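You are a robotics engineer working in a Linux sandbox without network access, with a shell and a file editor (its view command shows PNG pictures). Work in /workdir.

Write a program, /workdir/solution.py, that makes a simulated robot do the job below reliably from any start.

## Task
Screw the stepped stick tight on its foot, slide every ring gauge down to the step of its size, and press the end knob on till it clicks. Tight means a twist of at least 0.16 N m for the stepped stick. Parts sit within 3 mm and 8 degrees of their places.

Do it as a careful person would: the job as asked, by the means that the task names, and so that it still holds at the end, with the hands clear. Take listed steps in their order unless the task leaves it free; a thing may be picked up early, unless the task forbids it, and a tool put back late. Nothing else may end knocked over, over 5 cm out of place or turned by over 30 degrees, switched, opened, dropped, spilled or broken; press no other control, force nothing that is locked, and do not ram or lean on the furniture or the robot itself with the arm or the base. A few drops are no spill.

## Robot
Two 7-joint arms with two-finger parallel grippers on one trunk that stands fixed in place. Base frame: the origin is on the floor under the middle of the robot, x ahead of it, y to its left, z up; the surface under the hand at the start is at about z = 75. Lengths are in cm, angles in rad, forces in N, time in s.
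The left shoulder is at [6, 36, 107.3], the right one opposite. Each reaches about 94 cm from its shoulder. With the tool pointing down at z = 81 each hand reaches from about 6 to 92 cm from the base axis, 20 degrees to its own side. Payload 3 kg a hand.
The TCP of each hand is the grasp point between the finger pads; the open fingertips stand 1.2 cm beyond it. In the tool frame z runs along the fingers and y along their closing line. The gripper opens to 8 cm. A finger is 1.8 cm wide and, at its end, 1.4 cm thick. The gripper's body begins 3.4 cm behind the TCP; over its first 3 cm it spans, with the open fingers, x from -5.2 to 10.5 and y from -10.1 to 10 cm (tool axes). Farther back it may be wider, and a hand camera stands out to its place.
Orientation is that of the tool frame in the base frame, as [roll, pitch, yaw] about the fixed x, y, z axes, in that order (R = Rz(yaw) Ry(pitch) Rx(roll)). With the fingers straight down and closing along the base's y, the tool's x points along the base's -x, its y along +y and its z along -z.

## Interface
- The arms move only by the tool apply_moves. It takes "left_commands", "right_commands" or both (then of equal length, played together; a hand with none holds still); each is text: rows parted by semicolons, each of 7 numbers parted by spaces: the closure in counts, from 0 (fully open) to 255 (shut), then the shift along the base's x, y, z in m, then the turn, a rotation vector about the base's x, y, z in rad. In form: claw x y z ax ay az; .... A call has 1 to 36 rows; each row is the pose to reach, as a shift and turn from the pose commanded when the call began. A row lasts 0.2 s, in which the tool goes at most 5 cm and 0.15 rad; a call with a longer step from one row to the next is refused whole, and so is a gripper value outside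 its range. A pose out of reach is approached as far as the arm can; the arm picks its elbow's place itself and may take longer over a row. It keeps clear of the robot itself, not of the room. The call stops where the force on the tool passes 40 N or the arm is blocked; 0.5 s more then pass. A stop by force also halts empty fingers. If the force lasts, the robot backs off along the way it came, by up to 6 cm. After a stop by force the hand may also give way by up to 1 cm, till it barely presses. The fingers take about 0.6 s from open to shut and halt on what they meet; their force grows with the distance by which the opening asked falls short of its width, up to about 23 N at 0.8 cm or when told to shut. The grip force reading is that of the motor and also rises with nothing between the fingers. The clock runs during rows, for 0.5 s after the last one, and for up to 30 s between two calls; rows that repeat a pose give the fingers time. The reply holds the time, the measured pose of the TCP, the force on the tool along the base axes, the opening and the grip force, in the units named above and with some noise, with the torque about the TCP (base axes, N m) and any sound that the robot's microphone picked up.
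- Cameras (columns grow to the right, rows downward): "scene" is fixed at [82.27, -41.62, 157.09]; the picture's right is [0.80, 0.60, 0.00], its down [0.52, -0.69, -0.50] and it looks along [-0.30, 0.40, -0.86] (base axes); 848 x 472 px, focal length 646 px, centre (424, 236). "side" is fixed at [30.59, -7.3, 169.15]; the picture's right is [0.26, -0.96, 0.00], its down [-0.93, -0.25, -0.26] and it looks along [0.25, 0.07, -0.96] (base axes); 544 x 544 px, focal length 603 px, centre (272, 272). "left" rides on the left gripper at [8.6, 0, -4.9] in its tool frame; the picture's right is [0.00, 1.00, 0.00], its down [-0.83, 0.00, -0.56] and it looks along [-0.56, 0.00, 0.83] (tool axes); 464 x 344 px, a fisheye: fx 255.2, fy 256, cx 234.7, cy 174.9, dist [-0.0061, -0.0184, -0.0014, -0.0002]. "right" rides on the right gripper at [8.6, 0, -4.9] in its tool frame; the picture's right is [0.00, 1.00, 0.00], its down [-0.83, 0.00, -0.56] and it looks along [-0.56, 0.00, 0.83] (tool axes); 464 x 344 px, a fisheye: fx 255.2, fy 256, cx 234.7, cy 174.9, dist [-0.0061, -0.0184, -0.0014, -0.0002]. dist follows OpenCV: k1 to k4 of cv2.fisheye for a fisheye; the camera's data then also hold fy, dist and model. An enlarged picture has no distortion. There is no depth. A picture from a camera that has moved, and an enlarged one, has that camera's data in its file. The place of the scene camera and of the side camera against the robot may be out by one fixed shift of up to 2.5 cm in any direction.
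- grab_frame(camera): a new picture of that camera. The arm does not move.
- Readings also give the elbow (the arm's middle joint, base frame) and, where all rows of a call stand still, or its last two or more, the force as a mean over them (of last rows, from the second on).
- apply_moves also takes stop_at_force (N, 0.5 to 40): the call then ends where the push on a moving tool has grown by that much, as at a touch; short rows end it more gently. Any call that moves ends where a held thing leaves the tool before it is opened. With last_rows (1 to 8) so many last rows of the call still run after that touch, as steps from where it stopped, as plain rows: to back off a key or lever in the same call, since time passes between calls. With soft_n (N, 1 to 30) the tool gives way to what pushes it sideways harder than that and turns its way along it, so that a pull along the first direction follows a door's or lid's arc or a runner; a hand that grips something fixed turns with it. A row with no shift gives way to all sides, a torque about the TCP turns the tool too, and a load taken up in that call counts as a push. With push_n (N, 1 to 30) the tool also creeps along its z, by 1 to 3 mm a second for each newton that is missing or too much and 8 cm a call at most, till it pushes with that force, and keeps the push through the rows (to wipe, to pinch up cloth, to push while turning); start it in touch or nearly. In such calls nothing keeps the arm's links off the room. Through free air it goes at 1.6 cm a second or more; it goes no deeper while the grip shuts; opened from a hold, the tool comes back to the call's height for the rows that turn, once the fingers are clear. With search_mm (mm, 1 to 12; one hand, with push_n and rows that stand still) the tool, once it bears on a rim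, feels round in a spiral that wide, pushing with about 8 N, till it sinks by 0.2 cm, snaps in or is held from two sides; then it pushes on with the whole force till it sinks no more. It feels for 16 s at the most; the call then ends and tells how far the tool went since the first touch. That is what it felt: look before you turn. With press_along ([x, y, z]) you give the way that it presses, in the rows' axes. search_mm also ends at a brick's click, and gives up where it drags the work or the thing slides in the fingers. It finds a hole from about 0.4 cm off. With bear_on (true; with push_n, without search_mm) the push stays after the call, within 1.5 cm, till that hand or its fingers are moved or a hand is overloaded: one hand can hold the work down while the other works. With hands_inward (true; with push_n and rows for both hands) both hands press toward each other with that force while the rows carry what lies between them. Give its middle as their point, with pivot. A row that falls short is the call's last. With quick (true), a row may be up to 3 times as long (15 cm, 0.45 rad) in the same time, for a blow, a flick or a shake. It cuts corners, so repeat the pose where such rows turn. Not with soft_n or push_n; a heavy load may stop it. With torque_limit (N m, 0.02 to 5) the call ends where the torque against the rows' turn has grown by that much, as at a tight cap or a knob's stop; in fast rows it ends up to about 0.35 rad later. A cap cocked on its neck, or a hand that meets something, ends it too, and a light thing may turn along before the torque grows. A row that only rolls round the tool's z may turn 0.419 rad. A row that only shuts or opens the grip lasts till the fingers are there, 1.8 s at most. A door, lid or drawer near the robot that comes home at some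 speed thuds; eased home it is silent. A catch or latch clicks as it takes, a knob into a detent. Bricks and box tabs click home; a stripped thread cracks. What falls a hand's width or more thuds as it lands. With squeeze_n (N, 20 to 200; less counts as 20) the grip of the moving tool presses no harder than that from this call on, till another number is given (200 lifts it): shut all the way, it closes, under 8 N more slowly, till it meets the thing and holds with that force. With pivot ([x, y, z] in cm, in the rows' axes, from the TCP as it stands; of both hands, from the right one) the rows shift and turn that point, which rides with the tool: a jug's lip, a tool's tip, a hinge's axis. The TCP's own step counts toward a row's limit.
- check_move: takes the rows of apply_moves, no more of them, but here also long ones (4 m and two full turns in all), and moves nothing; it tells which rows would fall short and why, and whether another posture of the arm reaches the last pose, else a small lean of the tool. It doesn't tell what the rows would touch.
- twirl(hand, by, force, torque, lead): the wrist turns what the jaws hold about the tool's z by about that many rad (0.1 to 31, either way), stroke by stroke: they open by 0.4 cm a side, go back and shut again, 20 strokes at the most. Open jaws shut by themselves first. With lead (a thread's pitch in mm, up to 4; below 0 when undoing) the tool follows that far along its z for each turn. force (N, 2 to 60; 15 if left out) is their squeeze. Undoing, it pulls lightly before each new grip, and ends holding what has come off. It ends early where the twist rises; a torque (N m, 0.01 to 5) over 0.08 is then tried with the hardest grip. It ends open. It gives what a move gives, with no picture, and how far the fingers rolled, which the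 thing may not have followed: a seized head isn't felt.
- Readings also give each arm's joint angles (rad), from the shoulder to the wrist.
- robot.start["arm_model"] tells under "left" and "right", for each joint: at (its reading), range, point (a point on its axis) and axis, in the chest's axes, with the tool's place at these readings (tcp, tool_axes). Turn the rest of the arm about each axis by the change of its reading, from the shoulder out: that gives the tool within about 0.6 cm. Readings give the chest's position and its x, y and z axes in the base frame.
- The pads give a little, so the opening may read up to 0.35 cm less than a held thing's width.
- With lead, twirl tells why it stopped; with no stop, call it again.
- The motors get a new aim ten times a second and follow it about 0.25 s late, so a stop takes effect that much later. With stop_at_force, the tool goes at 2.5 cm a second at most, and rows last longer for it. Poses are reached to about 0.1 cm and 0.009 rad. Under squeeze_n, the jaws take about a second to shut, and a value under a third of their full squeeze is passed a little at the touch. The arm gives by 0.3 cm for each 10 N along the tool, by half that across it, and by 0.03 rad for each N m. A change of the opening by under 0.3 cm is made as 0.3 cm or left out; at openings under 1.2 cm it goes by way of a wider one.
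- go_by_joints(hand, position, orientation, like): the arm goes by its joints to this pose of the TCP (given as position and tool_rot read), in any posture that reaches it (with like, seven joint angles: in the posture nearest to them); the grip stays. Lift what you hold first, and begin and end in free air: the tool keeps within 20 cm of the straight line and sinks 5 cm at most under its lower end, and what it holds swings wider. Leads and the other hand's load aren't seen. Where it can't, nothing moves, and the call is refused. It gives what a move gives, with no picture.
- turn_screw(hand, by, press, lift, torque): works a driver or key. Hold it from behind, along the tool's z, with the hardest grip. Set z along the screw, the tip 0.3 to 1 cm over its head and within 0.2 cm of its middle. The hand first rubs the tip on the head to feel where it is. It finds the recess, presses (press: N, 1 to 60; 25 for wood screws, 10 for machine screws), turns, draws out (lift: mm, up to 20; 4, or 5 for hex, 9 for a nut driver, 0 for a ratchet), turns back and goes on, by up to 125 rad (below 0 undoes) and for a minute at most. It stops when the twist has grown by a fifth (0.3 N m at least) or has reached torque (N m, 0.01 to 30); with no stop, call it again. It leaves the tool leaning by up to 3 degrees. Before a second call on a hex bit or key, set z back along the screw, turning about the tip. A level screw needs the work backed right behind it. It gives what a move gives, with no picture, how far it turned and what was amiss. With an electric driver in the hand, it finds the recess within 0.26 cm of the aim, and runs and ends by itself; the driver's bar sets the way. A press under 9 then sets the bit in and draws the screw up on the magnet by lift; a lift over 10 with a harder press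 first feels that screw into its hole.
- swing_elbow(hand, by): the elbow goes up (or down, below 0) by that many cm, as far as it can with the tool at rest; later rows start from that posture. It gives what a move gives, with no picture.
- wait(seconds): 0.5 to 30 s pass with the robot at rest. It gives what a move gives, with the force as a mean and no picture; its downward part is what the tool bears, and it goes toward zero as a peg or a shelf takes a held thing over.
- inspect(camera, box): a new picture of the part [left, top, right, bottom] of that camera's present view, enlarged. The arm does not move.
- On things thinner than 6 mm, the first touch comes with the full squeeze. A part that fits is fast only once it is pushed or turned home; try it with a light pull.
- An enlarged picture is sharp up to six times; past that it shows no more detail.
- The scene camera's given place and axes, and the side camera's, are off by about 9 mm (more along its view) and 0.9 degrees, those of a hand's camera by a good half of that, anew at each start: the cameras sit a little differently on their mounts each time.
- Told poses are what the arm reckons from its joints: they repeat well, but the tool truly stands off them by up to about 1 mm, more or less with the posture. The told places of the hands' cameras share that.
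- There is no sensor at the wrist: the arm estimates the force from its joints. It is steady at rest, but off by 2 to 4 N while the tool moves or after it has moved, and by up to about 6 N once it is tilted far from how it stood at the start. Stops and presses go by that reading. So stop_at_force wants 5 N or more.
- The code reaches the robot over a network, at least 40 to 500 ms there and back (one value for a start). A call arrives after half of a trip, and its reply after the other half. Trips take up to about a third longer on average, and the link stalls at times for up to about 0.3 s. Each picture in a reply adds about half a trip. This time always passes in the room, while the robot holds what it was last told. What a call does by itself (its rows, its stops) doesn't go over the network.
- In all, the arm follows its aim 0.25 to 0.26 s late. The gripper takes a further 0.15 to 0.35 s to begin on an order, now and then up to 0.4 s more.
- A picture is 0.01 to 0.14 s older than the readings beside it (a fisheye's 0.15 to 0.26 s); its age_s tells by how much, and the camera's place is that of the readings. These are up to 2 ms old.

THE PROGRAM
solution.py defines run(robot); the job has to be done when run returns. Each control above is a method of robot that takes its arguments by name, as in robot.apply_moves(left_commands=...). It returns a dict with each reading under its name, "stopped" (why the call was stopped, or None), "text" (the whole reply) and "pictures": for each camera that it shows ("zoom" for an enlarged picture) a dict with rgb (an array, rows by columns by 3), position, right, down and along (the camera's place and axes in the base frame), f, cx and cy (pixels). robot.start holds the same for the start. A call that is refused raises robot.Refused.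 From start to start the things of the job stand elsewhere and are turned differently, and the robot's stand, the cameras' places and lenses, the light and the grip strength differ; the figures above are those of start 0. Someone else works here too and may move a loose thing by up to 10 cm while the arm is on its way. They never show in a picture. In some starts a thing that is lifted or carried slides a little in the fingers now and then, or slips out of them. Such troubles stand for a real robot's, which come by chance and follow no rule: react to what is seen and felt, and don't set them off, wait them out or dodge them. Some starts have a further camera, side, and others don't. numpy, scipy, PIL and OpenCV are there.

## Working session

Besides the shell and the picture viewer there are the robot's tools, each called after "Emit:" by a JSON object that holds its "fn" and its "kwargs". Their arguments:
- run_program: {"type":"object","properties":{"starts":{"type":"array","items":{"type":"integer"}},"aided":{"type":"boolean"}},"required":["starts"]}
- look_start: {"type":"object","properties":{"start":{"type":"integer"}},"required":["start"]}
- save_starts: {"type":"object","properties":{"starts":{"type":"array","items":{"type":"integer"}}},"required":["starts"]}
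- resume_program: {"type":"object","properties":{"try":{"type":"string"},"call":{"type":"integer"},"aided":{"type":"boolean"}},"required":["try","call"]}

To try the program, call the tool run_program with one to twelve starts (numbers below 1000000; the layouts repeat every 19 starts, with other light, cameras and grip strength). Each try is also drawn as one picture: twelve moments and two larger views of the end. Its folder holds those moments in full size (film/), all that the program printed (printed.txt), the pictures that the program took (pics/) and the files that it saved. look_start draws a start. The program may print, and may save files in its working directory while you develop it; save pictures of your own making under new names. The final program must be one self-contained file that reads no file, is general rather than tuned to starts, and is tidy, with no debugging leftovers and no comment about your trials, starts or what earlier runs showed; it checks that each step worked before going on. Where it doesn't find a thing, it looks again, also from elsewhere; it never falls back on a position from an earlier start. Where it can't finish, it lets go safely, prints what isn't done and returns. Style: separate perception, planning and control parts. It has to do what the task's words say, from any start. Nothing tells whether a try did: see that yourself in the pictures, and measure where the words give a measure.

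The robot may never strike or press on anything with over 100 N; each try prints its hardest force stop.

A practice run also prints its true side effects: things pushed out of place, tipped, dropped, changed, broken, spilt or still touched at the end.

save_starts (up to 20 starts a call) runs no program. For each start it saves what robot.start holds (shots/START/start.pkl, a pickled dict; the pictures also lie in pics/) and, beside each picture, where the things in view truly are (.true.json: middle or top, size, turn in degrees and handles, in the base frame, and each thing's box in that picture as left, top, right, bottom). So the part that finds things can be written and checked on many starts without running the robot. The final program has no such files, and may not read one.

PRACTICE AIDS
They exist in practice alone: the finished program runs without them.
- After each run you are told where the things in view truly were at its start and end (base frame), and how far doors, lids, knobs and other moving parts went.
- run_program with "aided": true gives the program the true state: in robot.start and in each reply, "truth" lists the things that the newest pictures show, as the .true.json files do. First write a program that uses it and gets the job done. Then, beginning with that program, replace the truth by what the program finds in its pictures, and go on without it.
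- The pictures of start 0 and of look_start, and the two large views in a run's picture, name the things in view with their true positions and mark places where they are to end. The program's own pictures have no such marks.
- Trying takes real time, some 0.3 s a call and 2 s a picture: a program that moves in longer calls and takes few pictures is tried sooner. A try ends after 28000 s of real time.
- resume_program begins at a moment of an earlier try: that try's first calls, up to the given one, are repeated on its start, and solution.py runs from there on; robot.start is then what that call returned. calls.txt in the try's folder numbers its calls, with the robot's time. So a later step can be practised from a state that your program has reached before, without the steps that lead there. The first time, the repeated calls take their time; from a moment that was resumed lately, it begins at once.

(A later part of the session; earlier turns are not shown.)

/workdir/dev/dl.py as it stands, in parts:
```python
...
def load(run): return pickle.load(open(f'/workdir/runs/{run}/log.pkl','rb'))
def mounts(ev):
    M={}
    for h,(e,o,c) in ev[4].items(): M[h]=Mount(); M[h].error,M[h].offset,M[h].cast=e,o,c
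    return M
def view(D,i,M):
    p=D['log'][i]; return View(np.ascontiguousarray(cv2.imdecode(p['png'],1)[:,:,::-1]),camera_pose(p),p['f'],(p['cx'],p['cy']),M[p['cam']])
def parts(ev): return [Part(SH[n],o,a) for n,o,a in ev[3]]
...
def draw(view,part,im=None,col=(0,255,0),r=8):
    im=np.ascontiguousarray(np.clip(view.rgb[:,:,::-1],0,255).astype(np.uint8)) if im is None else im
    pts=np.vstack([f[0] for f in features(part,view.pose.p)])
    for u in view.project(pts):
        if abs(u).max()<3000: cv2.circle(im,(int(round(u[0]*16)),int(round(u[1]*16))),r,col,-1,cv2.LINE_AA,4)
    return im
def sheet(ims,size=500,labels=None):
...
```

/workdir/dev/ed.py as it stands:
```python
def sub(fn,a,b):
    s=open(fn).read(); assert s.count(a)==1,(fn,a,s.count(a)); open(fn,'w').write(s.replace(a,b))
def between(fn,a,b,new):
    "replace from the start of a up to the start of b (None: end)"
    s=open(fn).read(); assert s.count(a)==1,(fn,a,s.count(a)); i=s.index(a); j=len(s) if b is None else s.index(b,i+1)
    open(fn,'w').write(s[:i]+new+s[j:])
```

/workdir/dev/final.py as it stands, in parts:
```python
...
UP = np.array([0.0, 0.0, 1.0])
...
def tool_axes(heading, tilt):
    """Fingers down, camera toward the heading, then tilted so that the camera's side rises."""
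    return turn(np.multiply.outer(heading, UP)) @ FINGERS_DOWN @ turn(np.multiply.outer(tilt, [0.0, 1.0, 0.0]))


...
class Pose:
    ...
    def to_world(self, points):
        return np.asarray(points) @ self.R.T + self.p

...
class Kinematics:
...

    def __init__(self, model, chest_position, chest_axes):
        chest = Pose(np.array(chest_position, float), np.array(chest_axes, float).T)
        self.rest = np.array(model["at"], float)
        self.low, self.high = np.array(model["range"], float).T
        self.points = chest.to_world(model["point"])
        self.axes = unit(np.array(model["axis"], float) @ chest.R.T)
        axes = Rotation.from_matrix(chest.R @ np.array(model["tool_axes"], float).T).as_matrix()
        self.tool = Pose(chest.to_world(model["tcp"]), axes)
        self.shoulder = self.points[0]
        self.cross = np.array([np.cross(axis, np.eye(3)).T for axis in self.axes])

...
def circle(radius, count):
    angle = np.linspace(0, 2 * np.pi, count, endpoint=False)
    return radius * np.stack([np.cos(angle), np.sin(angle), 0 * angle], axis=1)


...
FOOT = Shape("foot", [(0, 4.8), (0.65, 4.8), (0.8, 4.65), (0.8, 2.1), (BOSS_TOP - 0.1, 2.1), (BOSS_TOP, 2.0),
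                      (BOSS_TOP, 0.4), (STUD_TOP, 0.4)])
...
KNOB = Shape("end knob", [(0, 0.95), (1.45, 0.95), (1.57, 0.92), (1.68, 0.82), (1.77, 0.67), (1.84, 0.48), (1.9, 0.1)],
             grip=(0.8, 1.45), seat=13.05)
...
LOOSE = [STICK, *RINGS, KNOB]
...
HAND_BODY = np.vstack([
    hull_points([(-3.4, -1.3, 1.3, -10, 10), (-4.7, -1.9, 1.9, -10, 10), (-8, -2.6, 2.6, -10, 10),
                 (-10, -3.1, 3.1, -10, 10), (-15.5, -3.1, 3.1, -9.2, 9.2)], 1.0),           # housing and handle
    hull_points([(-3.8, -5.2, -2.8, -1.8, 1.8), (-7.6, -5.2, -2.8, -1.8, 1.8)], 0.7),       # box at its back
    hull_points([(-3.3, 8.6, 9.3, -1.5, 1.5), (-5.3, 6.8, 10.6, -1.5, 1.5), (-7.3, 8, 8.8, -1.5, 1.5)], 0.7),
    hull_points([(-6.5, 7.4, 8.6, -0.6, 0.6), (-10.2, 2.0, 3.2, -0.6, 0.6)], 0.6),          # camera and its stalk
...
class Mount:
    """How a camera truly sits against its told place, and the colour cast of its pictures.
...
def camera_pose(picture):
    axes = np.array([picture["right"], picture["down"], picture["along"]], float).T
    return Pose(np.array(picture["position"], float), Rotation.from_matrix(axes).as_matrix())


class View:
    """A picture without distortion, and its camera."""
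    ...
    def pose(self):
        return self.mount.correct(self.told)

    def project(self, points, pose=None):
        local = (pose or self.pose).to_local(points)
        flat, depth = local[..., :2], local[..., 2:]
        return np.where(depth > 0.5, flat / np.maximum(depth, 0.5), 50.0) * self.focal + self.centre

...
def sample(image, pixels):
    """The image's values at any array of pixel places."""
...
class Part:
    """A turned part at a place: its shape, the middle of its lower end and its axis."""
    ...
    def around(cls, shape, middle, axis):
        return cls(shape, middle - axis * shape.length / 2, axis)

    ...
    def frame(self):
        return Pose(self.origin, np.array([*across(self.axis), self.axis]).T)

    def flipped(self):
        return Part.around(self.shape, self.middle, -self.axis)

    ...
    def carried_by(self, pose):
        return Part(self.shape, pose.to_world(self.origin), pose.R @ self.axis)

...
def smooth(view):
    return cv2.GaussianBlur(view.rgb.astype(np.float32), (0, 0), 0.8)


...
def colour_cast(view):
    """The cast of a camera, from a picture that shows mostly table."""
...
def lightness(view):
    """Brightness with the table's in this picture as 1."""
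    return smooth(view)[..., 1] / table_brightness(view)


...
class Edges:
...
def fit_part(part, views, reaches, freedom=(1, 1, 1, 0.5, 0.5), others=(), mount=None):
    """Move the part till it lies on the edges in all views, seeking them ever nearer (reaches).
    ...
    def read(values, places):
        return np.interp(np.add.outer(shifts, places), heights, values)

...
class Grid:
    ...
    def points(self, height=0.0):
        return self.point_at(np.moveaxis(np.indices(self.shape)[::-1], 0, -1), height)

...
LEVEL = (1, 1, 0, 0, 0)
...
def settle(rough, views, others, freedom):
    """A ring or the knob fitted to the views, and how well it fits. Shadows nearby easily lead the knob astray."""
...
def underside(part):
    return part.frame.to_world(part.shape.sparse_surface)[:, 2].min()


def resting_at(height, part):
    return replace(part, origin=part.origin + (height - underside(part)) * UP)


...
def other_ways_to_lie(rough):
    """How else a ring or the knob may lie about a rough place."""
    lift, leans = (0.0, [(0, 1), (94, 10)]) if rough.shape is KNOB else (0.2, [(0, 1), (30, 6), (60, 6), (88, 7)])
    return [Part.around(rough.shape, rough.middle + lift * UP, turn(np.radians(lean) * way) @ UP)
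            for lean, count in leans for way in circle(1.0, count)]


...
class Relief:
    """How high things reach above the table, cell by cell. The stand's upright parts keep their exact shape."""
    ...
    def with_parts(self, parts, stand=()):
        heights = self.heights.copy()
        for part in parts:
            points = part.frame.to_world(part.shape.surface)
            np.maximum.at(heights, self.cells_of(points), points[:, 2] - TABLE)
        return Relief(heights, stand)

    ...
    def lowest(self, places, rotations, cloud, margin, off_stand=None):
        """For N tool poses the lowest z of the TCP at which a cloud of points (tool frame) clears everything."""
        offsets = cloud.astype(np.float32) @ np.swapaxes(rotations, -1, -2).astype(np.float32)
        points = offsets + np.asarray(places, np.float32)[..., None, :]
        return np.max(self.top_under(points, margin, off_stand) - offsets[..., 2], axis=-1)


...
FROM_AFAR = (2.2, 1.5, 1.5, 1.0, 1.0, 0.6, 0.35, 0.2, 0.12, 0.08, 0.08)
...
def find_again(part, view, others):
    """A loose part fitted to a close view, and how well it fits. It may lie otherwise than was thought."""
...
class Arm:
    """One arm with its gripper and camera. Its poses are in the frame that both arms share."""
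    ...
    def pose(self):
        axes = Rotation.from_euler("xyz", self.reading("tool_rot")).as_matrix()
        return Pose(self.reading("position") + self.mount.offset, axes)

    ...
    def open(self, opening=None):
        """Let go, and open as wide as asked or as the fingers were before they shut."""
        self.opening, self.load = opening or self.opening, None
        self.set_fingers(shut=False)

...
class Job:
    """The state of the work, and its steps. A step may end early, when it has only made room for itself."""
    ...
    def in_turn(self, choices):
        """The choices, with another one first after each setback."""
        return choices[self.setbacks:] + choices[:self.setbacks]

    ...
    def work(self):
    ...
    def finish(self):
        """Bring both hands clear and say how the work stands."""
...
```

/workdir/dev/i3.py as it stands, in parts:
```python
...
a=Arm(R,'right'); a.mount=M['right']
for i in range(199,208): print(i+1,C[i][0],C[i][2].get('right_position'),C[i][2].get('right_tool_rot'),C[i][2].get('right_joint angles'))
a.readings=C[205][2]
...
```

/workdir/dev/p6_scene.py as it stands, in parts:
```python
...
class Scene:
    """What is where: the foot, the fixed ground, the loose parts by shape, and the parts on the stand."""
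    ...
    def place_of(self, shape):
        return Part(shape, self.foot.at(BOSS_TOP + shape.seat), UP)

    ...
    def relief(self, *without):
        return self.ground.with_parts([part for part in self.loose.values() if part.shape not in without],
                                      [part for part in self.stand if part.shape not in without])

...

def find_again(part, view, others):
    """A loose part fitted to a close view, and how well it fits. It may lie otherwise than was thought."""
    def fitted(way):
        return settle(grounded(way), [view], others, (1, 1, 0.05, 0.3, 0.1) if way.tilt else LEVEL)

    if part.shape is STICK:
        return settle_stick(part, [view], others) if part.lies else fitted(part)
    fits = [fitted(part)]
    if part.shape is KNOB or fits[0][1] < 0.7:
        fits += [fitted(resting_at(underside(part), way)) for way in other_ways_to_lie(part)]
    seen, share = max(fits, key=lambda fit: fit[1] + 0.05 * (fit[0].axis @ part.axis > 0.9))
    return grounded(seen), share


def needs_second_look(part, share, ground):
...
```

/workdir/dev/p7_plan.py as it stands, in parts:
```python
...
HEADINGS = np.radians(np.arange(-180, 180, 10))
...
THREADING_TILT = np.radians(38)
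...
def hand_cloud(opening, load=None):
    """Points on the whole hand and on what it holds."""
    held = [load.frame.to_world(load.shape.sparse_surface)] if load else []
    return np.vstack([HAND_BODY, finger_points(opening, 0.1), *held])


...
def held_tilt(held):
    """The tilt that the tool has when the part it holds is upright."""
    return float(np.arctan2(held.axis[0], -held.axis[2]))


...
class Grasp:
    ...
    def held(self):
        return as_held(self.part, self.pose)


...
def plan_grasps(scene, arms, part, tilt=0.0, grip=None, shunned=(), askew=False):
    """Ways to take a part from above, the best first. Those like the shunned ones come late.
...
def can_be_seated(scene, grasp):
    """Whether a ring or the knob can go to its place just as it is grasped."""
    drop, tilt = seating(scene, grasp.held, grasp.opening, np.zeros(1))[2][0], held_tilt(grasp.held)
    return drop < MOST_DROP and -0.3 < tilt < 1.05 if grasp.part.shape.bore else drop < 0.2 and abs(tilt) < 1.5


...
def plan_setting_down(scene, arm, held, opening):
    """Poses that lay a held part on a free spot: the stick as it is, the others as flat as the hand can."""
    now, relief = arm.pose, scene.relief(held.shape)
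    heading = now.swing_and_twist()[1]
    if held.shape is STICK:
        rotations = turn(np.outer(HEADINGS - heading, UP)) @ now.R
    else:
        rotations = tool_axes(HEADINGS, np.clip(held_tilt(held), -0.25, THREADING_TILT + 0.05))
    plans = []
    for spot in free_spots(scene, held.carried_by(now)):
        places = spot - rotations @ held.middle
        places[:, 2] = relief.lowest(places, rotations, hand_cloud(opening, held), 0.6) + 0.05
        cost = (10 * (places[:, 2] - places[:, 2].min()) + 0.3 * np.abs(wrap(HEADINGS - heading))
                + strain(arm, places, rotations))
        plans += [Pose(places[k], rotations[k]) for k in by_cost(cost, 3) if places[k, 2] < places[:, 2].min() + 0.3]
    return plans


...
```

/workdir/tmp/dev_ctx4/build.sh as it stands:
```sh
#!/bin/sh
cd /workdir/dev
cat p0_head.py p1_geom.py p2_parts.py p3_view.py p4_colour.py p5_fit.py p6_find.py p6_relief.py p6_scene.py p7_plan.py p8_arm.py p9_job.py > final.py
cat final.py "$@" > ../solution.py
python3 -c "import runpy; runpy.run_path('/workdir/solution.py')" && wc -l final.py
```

```bash
cd /workdir/dev; cat p6_find.py; grep -n "class Part" -A62 p*.py | cut -d- -f3- | head -80
```

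```text
# ======================================================================================================
# Perception: finding things on the table
# ======================================================================================================

class Grid:
    """Cells over the table: rows run along x, columns along y."""

    CORNER, EXTENT = np.array([24.0, -78.0]), np.array([82.0, 156.0])

    def __init__(self, scale):
        self.scale = scale
        self.shape = tuple((self.EXTENT * scale).astype(int))

    def pixel_of(self, points):
        return ((np.asarray(points)[..., :2] - self.CORNER) * self.scale)[..., ::-1]

    def point_at(self, pixels, height=0.0):
        flat = np.asarray(pixels, float)[..., ::-1] / self.scale + self.CORNER
        return np.concatenate([flat, np.full(flat.shape[:-1] + (1,), TABLE + height)], axis=-1)

    def points(self, height=0.0):
        return self.point_at(np.moveaxis(np.indices(self.shape)[::-1], 0, -1), height)

    def disc(self, radius):
        size = 2 * round(radius * self.scale) + 1
        return cv2.getStructuringElement(cv2.MORPH_ELLIPSE, (size, size))


class Overview:
    """The pictures from one station, laid out on the table's plane. The later ones cover the earlier."""

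    grid = Grid(8)

    def __init__(self, views):
        self.mount, self.eye, self.maps = views[0].mount, views[0].pose.p, {}
        self.rgb = np.zeros(self.grid.shape + (3,), np.float32)
        points = self.grid.points()
        for view in views:
            pixels = view.project(points)
            seen = view.inside(pixels, 2)
            self.rgb[seen] = sample(view.rgb, pixels[seen]) * (USUAL_BRIGHTNESS / table_brightness(view))

    def pixel_of(self, points):
        """Where points above the table show."""
        rays = points - self.eye
        return self.grid.pixel_of(self.eye + rays * (TABLE - self.eye[2]) / rays[..., 2:])

    def point_at(self, pixel, height):
        """The point at a height above the table that shows at a pixel."""
        below = self.grid.point_at(pixel)
        return below + (self.eye - below) * height / (self.eye[2] - TABLE)


def dilated(mask, disc):
    return cv2.dilate(mask.astype(np.uint8), disc) > 0


def eroded(mask, disc):
    return cv2.erode(mask.astype(np.uint8), disc) > 0


def blobs(mask, least):
    """The pixels of each patch of a mask that has at least so many, the largest first."""
    _, labels, stats, _ = cv2.connectedComponentsWithStats(mask.astype(np.uint8))
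    found = [np.argwhere(labels[top:top + height, left:left + width] == k)[:, ::-1] + (left, top)
             for k, (left, top, width, height, area) in enumerate(stats) if k and area >= least]
    return sorted(found, key=len, reverse=True)


def peaks(score, least, apart, count):
    """The best pixels of a score map, so far apart."""
    score, found = np.array(score, np.float32), []
    while len(found) < count and score.max() > least:
        found.append(cv2.minMaxLoc(score)[3])
        cv2.circle(score, found[-1], int(apart), least - 1.0, -1)
    return found


def mean_between(image, inner, outer):
    """For each pixel of an overview's map the mean over the band between two radii about it."""
    reach = int(outer * Overview.grid.scale)
    radius = np.hypot(*np.mgrid[-reach:reach + 1, -reach:reach + 1]) / Overview.grid.scale
    band = ((radius >= inner) & (radius <= outer)).astype(np.float32)
    return cv2.filter2D(image.astype(np.float32), -1, band / band.sum())


@once_per_view
def on_table(overview):
    """Where the table shows, or something small that lies on it."""
    wood = eroded(looks_wooden(overview) > 0.5, overview.grid.disc(0.25))
    labels = ndimage.label(wood)[0]
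    table = labels == np.argmax(np.bincount(labels[wood], minlength=2))
    bridged = dilated(table, overview.grid.disc(2.5))
    bridged[[0, -1]] = bridged[:, [0, -1]] = False
    return eroded(ndimage.binary_fill_holes(bridged), overview.grid.disc(2.2))


def guess_foot(overviews):
    """The dark disc with wood around it."""
    scores = [mean_between(looks_dark(o), 0, 4.5) * mean_between(looks_wooden(o), 5.3, 6.5) * on_table(o)
              for o in overviews]
    overview, score = max(zip(overviews, scores), key=lambda pair: pair[1].max())
    for pixel in peaks(score, 0.35, 1, 1):
        return Part(FOOT, overview.point_at(pixel, 0.5) - 0.5 * UP, UP)
    return None


def guess_ring(overview, ring):
    grid, found = overview.grid, []
    tinted = (has_tint_of(overview, ring) > 0.5) & on_table(overview)
    joined = eroded(dilated(tinted, grid.disc(0.4)), grid.disc(0.4))
    for pixels in blobs(joined, 0.35 * grid.scale ** 2):
        centre, radius = cv2.minEnclosingCircle(pixels.astype(np.float32))
        if 0.55 * ring.radius < radius / grid.scale < ring.radius + 1.0:
            found.append(Part.around(ring, overview.point_at(centre, 0.7), UP))
    return found[:2]


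def standing_out(image, radius):
    """By how much a spot of this radius is higher in a map than nearly all that is around it."""
    patch = mean_between(image, 0, 0.4)
    steps = (circle(radius + 1.0, 12)[:, :2] * Overview.grid.scale).astype(int)
    return mean_between(image, 0, radius) - np.sort([np.roll(patch, step, axis=(0, 1)) for step in steps], axis=0)[-3]


def over_foot(overview, foot, rim):
    places = np.moveaxis(np.indices(overview.grid.shape)[::-1], 0, -1)
    return np.linalg.norm(places - overview.pixel_of(foot.at(0.5)), axis=-1) < (FOOT.radius + rim) * overview.grid.scale


def guess_knob(overview, foot):
    """Small dark grey spots. Over the foot, which is dark too, spots that are darker still."""
    apart = 2.5 * overview.grid.scale
    alone = standing_out(looks_dark(overview), 0.85) * on_table(overview)
    darker = standing_out(-np.log(np.clip(lightness(overview), 0.15, 1.0)), 0.85) * over_foot(overview, foot, 1.5)
    darker *= mean_between(looks_dark(overview), 0, 0.85) > 0.75
    return [Part.around(KNOB, overview.point_at(pixel, height), UP)
            for score, least, height in ((alone, 0.25, 1.0), (darker, 0.12, 1.6))
            for pixel in peaks(score, least, apart, 2)]


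def guess_lying_stick(overview, foot):
    """Grey tapering streaks. Over the foot, which is grey too, only what is bright counts."""
    grey = ramp(off_wood(overview)[0], 0.08, 0.2) * ramp(np.linalg.norm(tint(overview), axis=-1), 0.38, 0.28)
    grey *= ramp(lightness(overview) - 0.7 * over_foot(overview, foot, 0.6), 0.4, 0.7)
    coarse = Grid(overview.grid.scale // 2)
    grey, allowed = (cv2.resize(m.astype(np.float32), coarse.shape[::-1], interpolation=cv2.INTER_AREA)
                     for m in (grey, on_table(overview)))
    x, y = np.mgrid[-9 * coarse.scale:9 * coarse.scale + 1, -9 * coarse.scale:9 * coarse.scale + 1] / coarse.scale
    headings, scores = np.radians(np.arange(0, 360, 6)), []
    for heading in headings:
        height = x * np.cos(heading) + y * np.sin(heading) + STICK.length / 2
        outside = np.abs(y * np.cos(heading) - x * np.sin(heading)) - np.interp(height, *STICK.profile.T)
        outside = np.maximum(outside, np.abs(height - STICK.length / 2) - STICK.length / 2)
        body, around = outside < 0, (outside > 0.4) & (outside < 1.6)
        scores.append(cv2.filter2D(grey, -1, (body / body.sum() - 1.3 * around / around.sum()).astype(np.float32)))
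    best = np.argmax(scores, axis=0)
    return [Part.around(STICK, overview.point_at(2 * np.array(pixel) + 0.5, 1.5), level(headings[best[pixel[::-1]]]))
            for pixel in peaks(np.max(scores, axis=0) * allowed, 0.15, 6 * coarse.scale, 2)]


def guess_standing_stick(overview):
    """The bright top of the collar, with the bright tip where it would show."""
    grid, metal = Grid(4), looks_metal(overview)
    collar, tip = (sample(cv2.dilate(np.maximum(standing_out(metal, radius), 0), overview.grid.disc(leeway)),
                          overview.pixel_of(grid.points(height)))
                   for radius, leeway, height in ((1.6, 0.0, COLLAR), (0.7, 0.8, 13.4)))
    allowed = sample(on_table(overview).astype(np.float32), overview.pixel_of(grid.points()))
    return [Part(STICK, grid.point_at(pixel), UP) for pixel in peaks(collar * tip * allowed, 0.08, 3 * grid.scale, 1)]


def guess(overview, shape, foot):
    """Rough places where a loose part may be, the likeliest first."""
    if shape is STICK:
        return guess_lying_stick(overview, foot) + guess_standing_stick(overview)
    return guess_knob(overview, foot) if shape is KNOB else guess_ring(overview, shape)


def sharpest_views(views, point, radius):
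    """For each place of a camera the view that shows a ball about a point largest."""
    best = {}
    for view in sorted(views, key=lambda view: view.focal):
        if view.inside(view.project(point), radius * view.scale_at(point)):
            best[tuple(np.round(view.told.p))] = view
    return list(best.values())


SETTLING = (0.9, 0.6, 0.35, 0.2, 0.12, 0.08)
EASING = (0.3, 0.25, 0.2, 0.15, 0.12, 0.1, 0.08)
LEVEL = (1, 1, 0, 0, 0)
LOWEST_PROP = 0.68

# Tilt (degrees) and height of the middle of the lying stick, with either end on the table or on something low.
STICK_RESTS = [(96, 1.2), (90, 1.65), (101, 1.7), (85, 2.2), (96, 2.2)]


def lying_stick(rough, tilt, height):
    axis = np.sin(np.radians(tilt)) * unit(rough.axis * (1, 1, 0)) + np.cos(np.radians(tilt)) * UP
    return Part.around(STICK, np.append(rough.middle[:2], TABLE + height), axis)


def is_borne(stick, ground):
    """Whether a lying stick just touches the known ground on both sides of its point of balance."""
    heights = np.linspace(0.1, STICK.length - 0.1, 60)
    line = stick.at(heights[:, None])
    gaps = line[:, 2] - np.interp(heights, *STICK.profile.T) - ground.top_under(line, 0.0)
    return all(abs(gaps[side].min()) < 0.3 for side in (heights < STICK_BALANCE[0], heights > STICK_BALANCE[1]))


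def settle_stick(rough, views, others):
    """The lying stick fitted to the views at its height and tilt, and how well it fits."""
    stick, _ = fit_part(rough, views, SETTLING[:3], (1, 1, 0, 0.2, 0), others)
    stick, _ = slide_to_shoulders(stick, views, 2.4)
    stick, share = fit_part(stick, views, SETTLING[2:], (1, 1, 0, 0.2, 0), others)
    stick, plainness = slide_to_shoulders(stick, views, 0.8)
    return stick, np.sqrt(share * plainness)


def reaches_into(knob, other):
    """Whether the knob would lie partly within another part, or in its bore."""
    x, y, z = other.frame.to_local(knob.middle)
    return -0.4 < z < other.shape.length + 0.4 and np.hypot(x, y) < other.shape.radius_at(z) + 0.6


def settle(rough, views, others, freedom):
    """A ring or the knob fitted to the views, and how well it fits. Shadows nearby easily lead the knob astray."""
    if rough.shape is not KNOB:
        return fit_part(rough, views, SETTLING, freedom, others)
    knob, share = best_of(fit_part(rough, views, reaches, freedom, others) for reaches in (SETTLING, EASING))
    if any(reaches_into(knob, other) for other in others):
        return knob, 0.0
    top = knob.middle + 0.8 * UP + circle(0.45, 8)
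    return knob, share * np.mean([sample(looks_black(view), view.project(top)) for view in views])


def flat_on(ground, part):
    """A part stood upright on what lies under it."""
    top = np.median(ground.top_under(part.middle + circle(0.8 * part.shape.radius, 12), 0.0))
    return Part(part.shape, np.append(part.middle[:2], top), UP)


def underside(part):
    return part.frame.to_world(part.shape.sparse_surface)[:, 2].min()


def resting_at(height, part):
    return replace(part, origin=part.origin + (height - underside(part)) * UP)


def grounded(part):
    """A part put right on the table, if it is too low to lie on anything else."""
    return resting_at(TABLE, part) if underside(part) < TABLE + 0.45 else part


def is_sunk(part, ground):
    """Whether a good share of a part would lie within the ground."""
    points = part.frame.to_world(part.shape.sparse_surface)
    return np.mean(points[:, 2] < ground.top_under(points, 0.0) - 0.25) > 0.15


def other_ways_to_lie(rough):
    """How else a ring or the knob may lie about a rough place."""
    lift, leans = (0.0, [(0, 1), (94, 10)]) if rough.shape is KNOB else (0.2, [(0, 1), (30, 6), (60, 6), (88, 7)])
    return [Part.around(rough.shape, rough.middle + lift * UP, turn(np.radians(lean) * way) @ UP)
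            for lean, count in leans for way in circle(1.0, count)]


def best_of(fits):
    return max(fits, key=lambda fit: fit[1], default=(None, 0.0))


def fit_near(rough, views, ground, others):
    """How a part lies near a rough place, and how well that fits the views."""
    views = sharpest_views(views, rough.middle, rough.shape.length / 2 + 1.0)
    if not views:
        return rough, 0.0
    if rough.shape is STICK and rough.lies:
        fits = [settle_stick(lying_stick(rough, *rest), views, others) for rest in STICK_RESTS]
        return best_of((stick, share if is_borne(stick, ground) else 0.8 * share) for stick, share in fits)
    flat = rough
    for _ in range(2):
        flat, share = settle(flat_on(ground, flat), views, others, LEVEL)
    if share > 0.75 or rough.shape is STICK:
        return flat, share
    fits = [settle(way, views, others, (1, 1, 1, 0.5, 0.5)) for way in other_ways_to_lie(rough)]
    other, better = best_of((part, 0.0 if is_sunk(grounded(part), ground) else fit) for part, fit in fits)
    propped = other.lies or 2 * other.shape.radius * np.sin(other.tilt) > LOWEST_PROP
    differs = propped or other.middle[2] > flat.middle[2] + 0.5
    return (grounded(other), better) if differs and better > share + 0.08 else (flat, share)


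def locate(roughs, views, ground, others):
    """The place near any of the rough ones where a part fits the views best, and how well it fits."""
    return best_of(fit_near(rough, views, ground, others) for k, rough in enumerate(roughs)
                   if all(np.linalg.norm(rough.origin - earlier.origin) > 0.6 for earlier in roughs[:k]))
p3_view.py:73:class Part:
    """A turned part at a place: its shape, the middle of its lower end and its axis."""
    shape: Shape
    origin: np.ndarray
    axis: np.ndarray

    @classmethod
    def around(cls, shape, middle, axis):
        return cls(shape, middle - axis * shape.length / 2, axis)

    def at(self, height):
        return self.origin + height * self.axis

    @property
    def middle(self):
        return self.at(self.shape.length / 2)

    @property
    def tilt(self):
        return angle_between(self.axis, UP)

    @property
    def lies(self):
        return self.tilt > 0.6

    @property
    def frame(self):
        return Pose(self.origin, np.array([*across(self.axis), self.axis]).T)

    def flipped(self):
        return Part.around(self.shape, self.middle, -self.axis)

    def moved(self, change):
        """Shifted by the first three numbers and leaned about its middle by the last two."""
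        return Part.around(self.shape, self.middle + change[:3], unit(self.axis + change[3:] @ across(self.axis)))

    def seen_from(self, pose):
        return Part(self.shape, pose.to_local(self.origin), self.axis @ pose.R)

    def carried_by(self, pose):
        return Part(self.shape, pose.to_world(self.origin), pose.R @ self.axis)

    def hit_by(self, starts, rays):
        """Which of the rays meet the part."""
        frame = self.frame
        starts, rays = frame.to_local(starts)[..., None, :], (rays @ frame.R)[..., None, :]
        z, dz = starts[..., 2], np.where(np.abs(rays[..., 2]) < 1e-6, 1e-6, rays[..., 2])
        a, b, c = (np.sum((u * v)[..., :2], axis=-1) for u, v in ((rays, rays), (rays, starts), (starts, starts)))
        low, high, r_low, r_high = self.shape.slabs.T
        enter, leave = np.maximum(np.sort([(low - z) / dz, (high - z) / dz], axis=0), 0)
        slope = (r_high - r_low) / (high - low)
        r, dr = r_low + slope * (z - low), slope * dz
        A, B, C = a - dr ** 2, b - r * dr, c - r ** 2
        nearest = np.clip(-B / np.where(np.abs(A) < 1e-9, 1e-9, A), enter, leave)
        within = np.any([(A * t + 2 * B) * t + C < 0 for t in (enter, leave, nearest)], axis=0)
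        beside_bore = np.any([(a * t + 2 * b) * t + c > self.shape.bore ** 2 for t in (enter, leave)], axis=0)
        return np.any(within & beside_bore & (leave > enter), axis=-1)

    def rim_points(self, rims, spacing):
        """Points on rims, the rim's direction at each, and the direction that leads off the material."""
        frame = self.frame
        circles = [circle(1.0, int(np.clip(6.3 * radius / spacing, 16, 120))) @ frame.R.T for _, radius in rims]
        points = np.vstack([self.at(z) + radius * out for (z, radius), out in zip(rims, circles)])
```

```bash
cd /workdir/dev; cat p4_colour.py | sed -n 1,75p; cat ../runs/073_start399018/pics/446_zoom.json; echo; ls ../runs/073_start399018/pics | grep png | head -60 | tr '\n' ' '; sed -n 385,404p ../runs/073_start399018/calls.txt | tr '\n' ';'
```

```text
# ======================================================================================================
# Perception: colours
# ======================================================================================================

TABLE_TINT = np.array([0.26, -0.29])
USUAL_BRIGHTNESS = 95.0

# For each ring: in which direction (degrees) its tint lies from the table's, within how much, and how far at least.
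RING_TINTS = dict(zip(RINGS, [(130, 18, 0.62), (299, 16, 0.25), (215, 22, 0.3), (68, 20, 0.3), (263, 18, 0.25),
                              (0, 22, 0.3), (175, 14, 0.45)]))


def ramp(value, zero, one):
    return np.clip((value - zero) / (one - zero), 0, 1).astype(np.float32)


@once_per_view
def smooth(view):
    return cv2.GaussianBlur(view.rgb.astype(np.float32), (0, 0), 0.8)


def raw_tint(colour):
    """Red and blue against green, in logarithms: it does not change with shade, and grey is zero."""
    log = np.log(colour + 6)
    return log[..., [0, 2]] - log[..., [1]]


def colour_cast(view):
    """The cast of a camera, from a picture that shows mostly table."""
    tints, cast = raw_tint(smooth(view)).reshape(-1, 2) - TABLE_TINT, np.zeros(2)
    for spread in (0.22, 0.12, 0.06, 0.05):
        near = tints[np.linalg.norm(tints - cast, axis=1) < spread]
        cast = np.median(near, axis=0) if len(near) else cast
    return cast


@once_per_view
def tint(view):
    return (raw_tint(smooth(view)) - view.mount.cast).astype(np.float32)


@once_per_view
def off_wood(view):
    """For each pixel how far its tint is from the table's, and in which direction (degrees)."""
    a, b = np.moveaxis(tint(view) - TABLE_TINT, -1, 0)
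    return np.hypot(a, b), np.degrees(np.arctan2(b, a))


@once_per_view
def table_brightness(view):
    green = smooth(view)[..., 1]
    wood = green[(off_wood(view)[0] < 0.06) & (green > 35)]
    return np.median(wood) if len(wood) > 4000 else USUAL_BRIGHTNESS


@once_per_view
def lightness(view):
    """Brightness with the table's in this picture as 1."""
    return smooth(view)[..., 1] / table_brightness(view)


@once_per_view
def greyness(view):
    return ramp(np.linalg.norm(tint(view), axis=-1), 0.30, 0.17)


@once_per_view
def looks_wooden(view):
    coloured = ramp(np.linalg.norm(tint(view), axis=-1), 0.22, 0.28)
    return coloured * ramp(off_wood(view)[0], 0.27, 0.2) * ramp(lightness(view), 0.12, 0.22)


@once_per_view
{"position": [66.31, 1.09, 85.88], "right": [0.3391, -0.9407, 0.0091], "down": [-0.7802, -0.2758, 0.5614], "along": [-0.5257, -0.1975, -0.8275], "f": 1114.3, "cx": 183.1, "cy": 65.9, "age_s": 0.215}
000_left.png 000_right.png 000_scene.png 000_side.png 008_zoom.png 009_zoom.png 011_zoom.png 012_zoom.png 013_zoom.png 014_zoom.png 015_zoom.png 016_zoom.png 018_zoom.png 019_zoom.png 020_zoom.png 021_zoom.png 022_zoom.png 023_zoom.png 024_zoom.png 025_zoom.png 038_zoom.png 039_zoom.png 041_zoom.png 042_zoom.png 043_zoom.png 044_zoom.png 045_zoom.png 046_zoom.png 048_zoom.png 049_zoom.png 050_zoom.png 051_zoom.png 052_zoom.png 053_zoom.png 054_zoom.png 055_zoom.png 057_zoom.png 058_zoom.png 064_zoom.png 069_zoom.png 075_zoom.png 080_zoom.png 085_zoom.png 090_zoom.png 100_zoom.png 105_zoom.png 110_zoom.png 115_zoom.png 119_zoom.png 128_zoom.png 143_zoom.png 147_zoom.png 149_zoom.png 150_zoom.png 151_zoom.png 152_zoom.png 153_zoom.png 154_zoom.png 155_zoom.png 156_zoom.png 385 954.1 s apply_moves;386 956.8 s apply_moves;387 958.2 s wait;388 958.6 s inspect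;389 960.4 s apply_moves;390 963.0 s apply_moves;391 964.9 s apply_moves;392 965.4 s check_move;393 971.9 s apply_moves;394 973.8 s apply_moves;395 974.1 s inspect;396 975.8 s check_move;397 982.3 s apply_moves;398 984.3 s apply_moves;399 984.8 s inspect;400 987.5 s apply_moves;401 990.6 s apply_moves;402 992.3 s apply_moves;403 994.0 s apply_moves;404 994.5 s check_move;
```

```bash
cd /workdir/dev; cat > n4.py <<'E'
exec(open('dl.py').read())
import json
P='/workdir/runs/073_start399018/pics/'
def V(n,m):
    j=json.load(open(P+'%03d_zoom.json'%n)); return View(np.ascontiguousarray(cv2.imread(P+'%03d_zoom.png'%n)[:,:,::-1]),camera_pose(j),j['f'],(j['cx'],j['cy']),m)
M={'left':Mount(),'right':Mount()}
for h,ids,w in (('right',(64,69,75,80,85,90),38),('left',(100,105,110,115,119,128),8)):
    M[h].cast=colour_cast(V(w,M[h])); f,s=fit_part(Part(FOOT,np.array([70.5,-8.5,75.]),UP),[V(n,M[h]) for n in ids],FROM_AFAR,LEVEL,mount=M[h]); print(h,f.origin,s,M[h].error)
def hole(knob,view):
    face=knob.frame
    inner,outer=(np.median(sample(smooth(view)[...,1],view.project(face.to_world(circle(r,16))))) for r in (0.2,0.68))
    return inner,outer
ims=[]
for h in M:
    v=V(446,M[h]); ray=v.pose.R@np.array([(v.rgb.shape[1]/2-v.centre[0])/v.focal,(v.rgb.shape[0]/2-v.centre[1])/v.focal,1]) if hasattr(v,'centre') else None
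    c=v.pose.p+ray*(75.95-v.pose.p[2])/ray[2]; up=Part.around(KNOB,c,UP)
    for way in (up,up.flipped()):
        k,s=settle(way,[v],[],LEVEL); print(h,k.middle,round(s,2),hole(k if k.axis[2]<0 else k.flipped(),v)); ims.append(draw(v,k))
    k,s=find_again(up,v,[]); print(' find_again',k.middle,k.axis,s)
sheet(ims,370)
# the logged close looks at the knob
rows=[]
for run in sorted(os.listdir('/workdir/runs')):
    if run[:3]>='044' and os.path.exists(f'/workdir/runs/{run}/log.pkl'):
        D=load(run)
        for ev in D['ev']:
            if ev[0]=='find_again' and ev[3][0][0]=='end knob':
                v=view(D,ev[1]-1,mounts(ev)); k=parts(ev)[-1]
                if k.tilt<0.3:
                    a=settle(k,[v],[],LEVEL); b=settle(k.flipped(),[v],[],LEVEL)
                    print(run,'up %.2f flipped %.2f'%(a[1],b[1]),'hole %.0f/%.0f'%hole(b[0],v),'%.0f/%.0f'%hole(a[0].flipped(),v))
E
python3 n4.py
```

```text
right [70.38 -8.57 75.  ] 0.7961290322580645 [-0.52 -0.18  0.42  0.    0.   -0.01]
left [70.5  -8.43 75.  ] 0.7657657657657657 [-0.28 -0.15  0.35  0.    0.    0.01]
left [58.22 -2.33 75.95] 0.46 (np.float32(4.5657787), np.float32(51.474857))
left [58.29 -2.3  75.95] 0.88 (np.float32(3.947338), np.float32(51.44699))
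 find_again [58.22 -2.33 75.95] [0. 0. 1.] 0.460177
right [58.22 -2.12 75.95] 0.48 (np.float32(4.68155), np.float32(51.455482))
right [58.29 -2.08 75.95] 0.86 (np.float32(3.8075147), np.float32(51.635025))
 find_again [58.22 -2.12 75.95] [0. 0. 1.] 0.4778761
044_start570000 up 0.84 flipped 0.44 hole 45/53 45/55
044_start570001 up 0.83 flipped 0.47 hole 37/47 39/56
044_start570002 up 0.87 flipped 0.46 hole 39/53 41/61
044_start570003 up 0.82 flipped 0.43 hole 48/57 48/56
045_start570004 up 0.73 flipped 0.41 hole 49/52 50/55
045_start570005 up 0.86 flipped 0.45 hole 38/50 38/57
045_start570006 up 0.67 flipped 0.36 hole 73/57 75/64
045_start570007 up 0.72 flipped 0.37 hole 64/98 68/99
046_start570008 up 0.50 flipped 0.50 hole 27/26 28/26
046_start570008 up 0.33 flipped 0.44 hole 25/30 25/36
046_start570008 up 0.40 flipped 0.40 hole 22/25 22/40
046_start760005 up 0.00 flipped 0.00 hole 74/77 74/77
046_start760005 up 0.85 flipped 0.44 hole 42/52 42/57
046_start760006 up 0.00 flipped 0.00 hole 78/75 78/75
046_start760006 up 0.84 flipped 0.41 hole 52/55 52/59
046_start760010 up 0.58 flipped 0.29 hole 41/44 39/42
047_start570013 up 0.36 flipped 0.19 hole 39/44 40/47
047_start570014 up 0.45 flipped 0.49 hole 34/40 34/41
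049_start2108 up 0.42 flipped 0.35 hole 63/80 63/80
049_start2108 up 0.67 flipped 0.39 hole 51/56 53/69
049_start2108 up 0.68 flipped 0.37 hole 58/71 62/82
049_start2200 up 0.84 flipped 0.45 hole 42/63 43/65
049_start2276 up 0.85 flipped 0.44 hole 44/59 45/62
049_start570018 up 0.48 flipped 0.39 hole 48/75 49/68
049_start570018 up 0.74 flipped 0.43 hole 45/48 46/58
049_start570018 up 0.70 flipped 0.35 hole 53/54 51/63
050_start2108 up 0.40 flipped 0.38 hole 50/51 49/52
050_start2108 up 0.40 flipped 0.36 hole 67/95 69/88
050_start2108 up 0.47 flipped 0.38 hole 47/72 48/73
050_start2108 up 0.78 flipped 0.47 hole 42/60 44/63
050_start2108 up 0.71 flipped 0.40 hole 58/71 59/79
050_start570018 up 0.50 flipped 0.38 hole 47/77 48/69
050_start570018 up 0.71 flipped 0.38 hole 48/50 49/64
050_start570018 up 0.68 flipped 0.40 hole 51/53 52/63
061_start133014 up 0.53 flipped 0.52 hole 45/55 46/56
061_start133016 up 0.65 flipped 0.32 hole 73/70 81/82
061_start133017 up 0.76 flipped 0.45 hole 30/35 31/42
061_start133018 up 0.45 flipped 0.38 hole 53/70 55/69
061_start133018 up 0.78 flipped 0.43 hole 44/47 47/49
061_start133018 up 0.81 flipped 0.42 hole 55/70 56/75
065_start266005 up 0.84 flipped 0.49 hole 34/43 34/46
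065_start266008 up 0.72 flipped 0.36 hole 28/42 29/48
069_start532015 up 0.82 flipped 0.41 hole 46/59 45/64
071_start532015 up 0.81 flipped 0.45 hole 46/59 47/65
```

View /workdir/tmp/sheet.png

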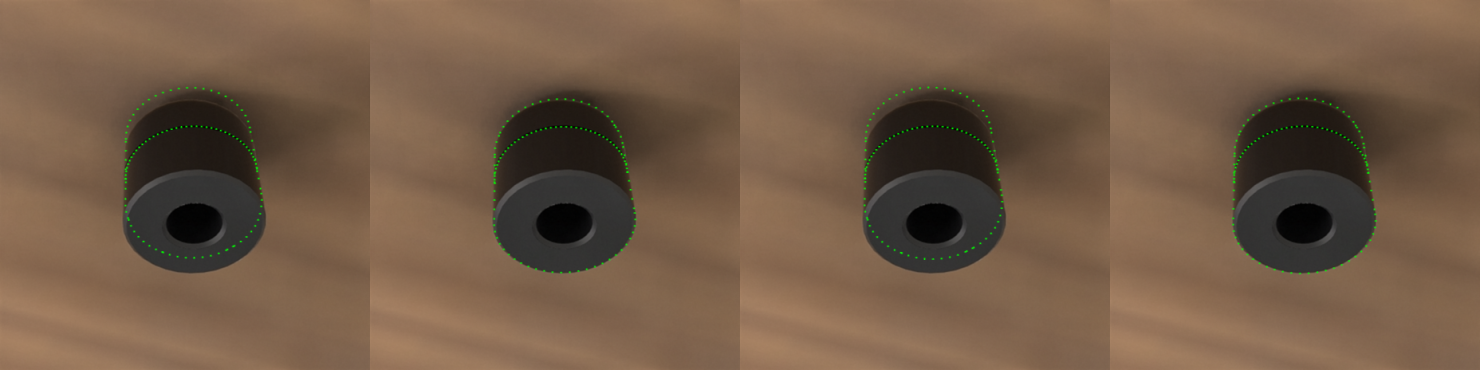

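```bash
cd /workdir/dev; python3 - <<'E'
from ed import *
sub('p6_scene.py','''def find_again(part, view, others):''','''def shows_hole(knob, view):
    """Whether a view shows the black hole in the middle of the knob's flat end."""
    hole, face = (np.median(sample(lightness(view), view.project(knob.frame.to_world(circle(radius, 16)))))
                  for radius in (0.2, 0.68))
    return hole < 0.42 * face


def find_again(part, view, others):''')
sub('p6_scene.py','''        fits += [fitted(resting_at(underside(part), way)) for way in other_ways_to_lie(part)]
''','''        fits += [fitted(resting_at(underside(part), way)) for way in other_ways_to_lie(part)]
    if part.shape is KNOB:
        on_its_head = fitted(Part.around(KNOB, part.middle, -UP))
        fits += [on_its_head] if shows_hole(on_its_head[0], view) else []
''')
sub('p7_plan.py','''    """Poses that lay a held part on a free spot: the stick as it is, the others as flat as the hand can."""
''','''    """Poses that lay a held part on a free spot: the stick as it is, the others as flat as the hand can.

    A knob on its head is leaned so far that it tips onto its side."""
''')
sub('p7_plan.py','''        rotations = tool_axes(HEADINGS, np.clip(held_tilt(held), -0.25, THREADING_TILT + 0.05))
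''','''        on_its_head = held.shape is KNOB and held.carried_by(now).tilt > 2.5
        limits = (-0.55, 1.0) if on_its_head else (-0.25, THREADING_TILT + 0.05)
        rotations = tool_axes(HEADINGS, np.clip(held_tilt(held), *limits))
''')
sub('p7_plan.py','''        places[:, 2] = relief.lowest(places, rotations, hand_cloud(opening, held), 0.6) + 0.05
''','''        places[:, 2] = np.maximum(relief.lowest(places, rotations, hand_cloud(opening, held), 0.6) + 0.05,
                                  relief.lowest(places, rotations, HAND_BODY, 0.6) + 0.3)
''')
E
cat > n5.py <<'E'
src=open('n4.py').read().split('def hole')[0]; exec(src)
v=V(446,M['left']); k,s=find_again(Part.around(KNOB,np.array([58.4,-2.2,75.95]),UP),v,[]); print(k.middle,k.axis,s)
k2,s=find_again(k,v,[]); print(k2.middle,k2.axis,s)
for ax in circle(1,4): print(find_again(Part.around(KNOB,np.array([58.4,-2.2,75.95]),ax),v,[])[0].axis,end=' ')
pickle.dump({h:(m.error,m.cast) for h,m in M.items()},open('/workdir/tmp/m399018.pkl','wb'))
D=load('069_start532015')
class Rb: start=D['start']
arms=[Arm(Rb,'left'),Arm(Rb,'right')]
foot=Part(FOOT,np.array([70.5,-8.5,75.]),UP); sc=Scene(foot,Relief(np.zeros(Relief.grid.shape,np.float32)).with_parts([foot]),{KNOB:k},[]); sc.stand=[sc.place_of(s) for s in LOOSE[:8]]
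G=plan_grasps(sc,arms,k)[:16]; print('\nseatable',[can_be_seated(sc,g) for g in G])
for g in G[:3]:
    print(g.arm.hand,g.pose.p,round(g.cost,2),np.degrees(held_tilt(g.held)))
    a=g.arm; a.readings=dict(a.readings); a.readings[a.hand+'_position']=g.pose.p+2*UP; a.readings[a.hand+'_tool_rot']=Rotation.from_matrix(g.pose.R).as_euler('xyz')
    sc2=replace(sc,loose={})
    for p in plan_setting_down(sc2,a,g.held,g.opening)[:2]:
        c=g.held.carried_by(p); print('   ',p.p,'knob tilt %.0f under %.2f'%(np.degrees(c.tilt),underside(c)))
# no false alarms in the logged looks
n=bad=0
for run in sorted(os.listdir('/workdir/runs')):
    if run[:3]>='044' and os.path.exists(f'/workdir/runs/{run}/log.pkl'):
        D=load(run)
        for ev in D['ev']:
            if ev[0]=='find_again' and ev[3][0][0]=='end knob':
                v=view(D,ev[1]-1,mounts(ev)); f=settle(Part.around(KNOB,parts(ev)[0].middle,-UP),[v],[],(1,1,0.05,0.3,0.1)); n+=1
                if shows_hole(f[0],v): bad+=1; print(run,f[1],parts(ev)[-1].axis,find_again(parts(ev)[0],v,[])[0].axis)
print(n,bad)
E
python3 n5.py
cat > res3.py <<'E'

# ---- resume harness for the knob on its head
def _resumed(robot):
    type(robot).start=_pk.load(open('/workdir/shots/399018/start.pkl','rb')); M=_pk.load(open('/workdir/tmp/m399018.pkl','rb'))
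    job=Job(robot); rd=robot.wait(seconds=0.5)
    for a,f in zip(job.arms,([70.5,-8.43,75],[70.38,-8.57,75])):
        a.mount.error,a.mount.cast=M[a.hand]; a.mount.offset=np.array([70.44,-8.5,75])-f; a.readings=rd; a.opening=max(a.width,3.0)
        a.parked=np.linalg.norm(a.pose.p-a.parking.p)<1
    foot=Part(FOOT,np.array([70.44,-8.5,75]),UP)
    job.scene=Scene(foot,Relief(np.where(Relief.grid.points()[...,0]>90,27,0).astype(np.float32)).with_parts([foot]),{},[]); job.scene.stand=[job.scene.place_of(s) for s in LOOSE[:8]]
    job.calibrated=job.tight=True; job.in_turn([])
    try: job.work()
    finally: job.finish()
_run=_resumed
E
./build.sh wrap.py res3.py
```

```text
right [70.38 -8.57 75.  ] 0.7961290322580645 [-0.52 -0.18  0.42  0.    0.   -0.01]
left [70.5  -8.43 75.  ] 0.7657657657657657 [-0.28 -0.15  0.35  0.    0.    0.01]
[58.27 -2.3  75.95] [-0.03 -0.01 -1.  ] 0.88495576
[58.27 -2.3  75.95] [-0.03 -0.01 -1.  ] 0.9026549
[-0.03 -0.01 -1.  ] [-0.03 -0.01 -1.  ] [-0.03 -0.01 -1.  ] [-0.03 -0.01 -1.  ] 
seatable [np.False_, np.False_, np.False_, np.False_, np.False_, np.False_, np.False_, np.False_, np.False_, np.False_, np.False_, np.False_, np.False_, np.False_, np.False_, np.False_]
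right [58.27 -2.3  76.6 ] 6.6 -140.39939501557132
    [58.53 -1.71 77.35] knob tilt 109 under 76.04
    [58.47 -1.62 77.35] knob tilt 109 under 76.04
right [58.27 -2.3  76.62] 6.65 -140.5841016431217
    [58.55 -1.7  77.35] knob tilt 109 under 76.04
    [57.98 -2.62 77.35] knob tilt 109 under 76.04
right [58.27 -2.3  76.63] 6.7 -140.81184864613923
    [58.56 -1.7  77.35] knob tilt 109 under 76.03
    [57.98 -2.63 77.35] knob tilt 109 under 76.03
47 0
2374 final.py
```

Emit:
{"fn": "save_starts", "kwargs": {"starts": [399018]}}

```text
shots/399018: start.pkl, pics/000_scene.true.json, pics/000_right.true.json, pics/000_left.true.json, pics/000_side.true.json
```

Emit:
{"fn": "resume_program", "kwargs": {"try": "073_start399018", "call": 395}}

```text
start 399018: the program ran to its end; ended at 1853 s after 402 calls; force stops 0; side effects: none; picture: runs/076_start399018/film.png
truly, at the start (base frame, cm): blue ring gauge middle [52.9, -27.1, 75.4], turned 31.0 degrees; orange ring gauge middle [79.5, 1.6, 75.4], turned 4.0 degrees; green ring gauge middle [65.3, -16.9, 76.4], turned 29.0 degrees; purple ring gauge middle [59.1, -5.3, 75.4], turned -164.0 degrees; yellow ring gauge middle [75.4, -31.8, 76.4], turned -156.0 degrees; red ring gauge middle [64.6, -0.4, 75.4], turned 105.0 degrees; teal ring gauge middle [72.8, -40.8, 75.4], turned -94.0 degrees; stepped stick middle [74.0, -7.7, 77.2], turned -38.0 degrees; end knob middle [67.6, -5.6, 76.9], turned 27.0 degrees; stick board middle [68.5, 8.5, 76.0], turned -90.0 degrees; crucible carriage middle [60.0, 28.0, 75.9], turned -93.0 degrees; crucible middle [69.6, 28.3, 76.8], turned -80.0 degrees; gauge board middle [71.4, -24.1, 75.8], turned -98.0 degrees; flask cradle middle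 [60.0, 36.5, 76.3], turned -86.0 degrees; plaster flask middle [69.5, 37.0, 78.3], turned -90.0 degrees
truly, at the end (base frame, cm): blue ring gauge middle [70.5, -8.5, 78.9], turned -39.0 degrees; orange ring gauge middle [70.5, -8.5, 80.4], turned 2.0 degrees; green ring gauge middle [70.5, -8.5, 82.0], turned 46.0 degrees; purple ring gauge middle [70.5, -8.5, 83.6], turned 130.0 degrees; yellow ring gauge middle [70.5, -8.5, 85.2], turned 156.0 degrees; red ring gauge middle [70.5, -8.5, 86.8], turned 144.0 degrees; teal ring gauge middle [70.5, -8.5, 88.4], turned -115.0 degrees; stepped stick middle [70.5, -8.5, 83.6], turned 174.0 degrees; end knob middle [58.4, -2.1, 75.9], turned 19.0 degrees
Not done: putting on the end knob, pressing the end knob till it clicks.
```

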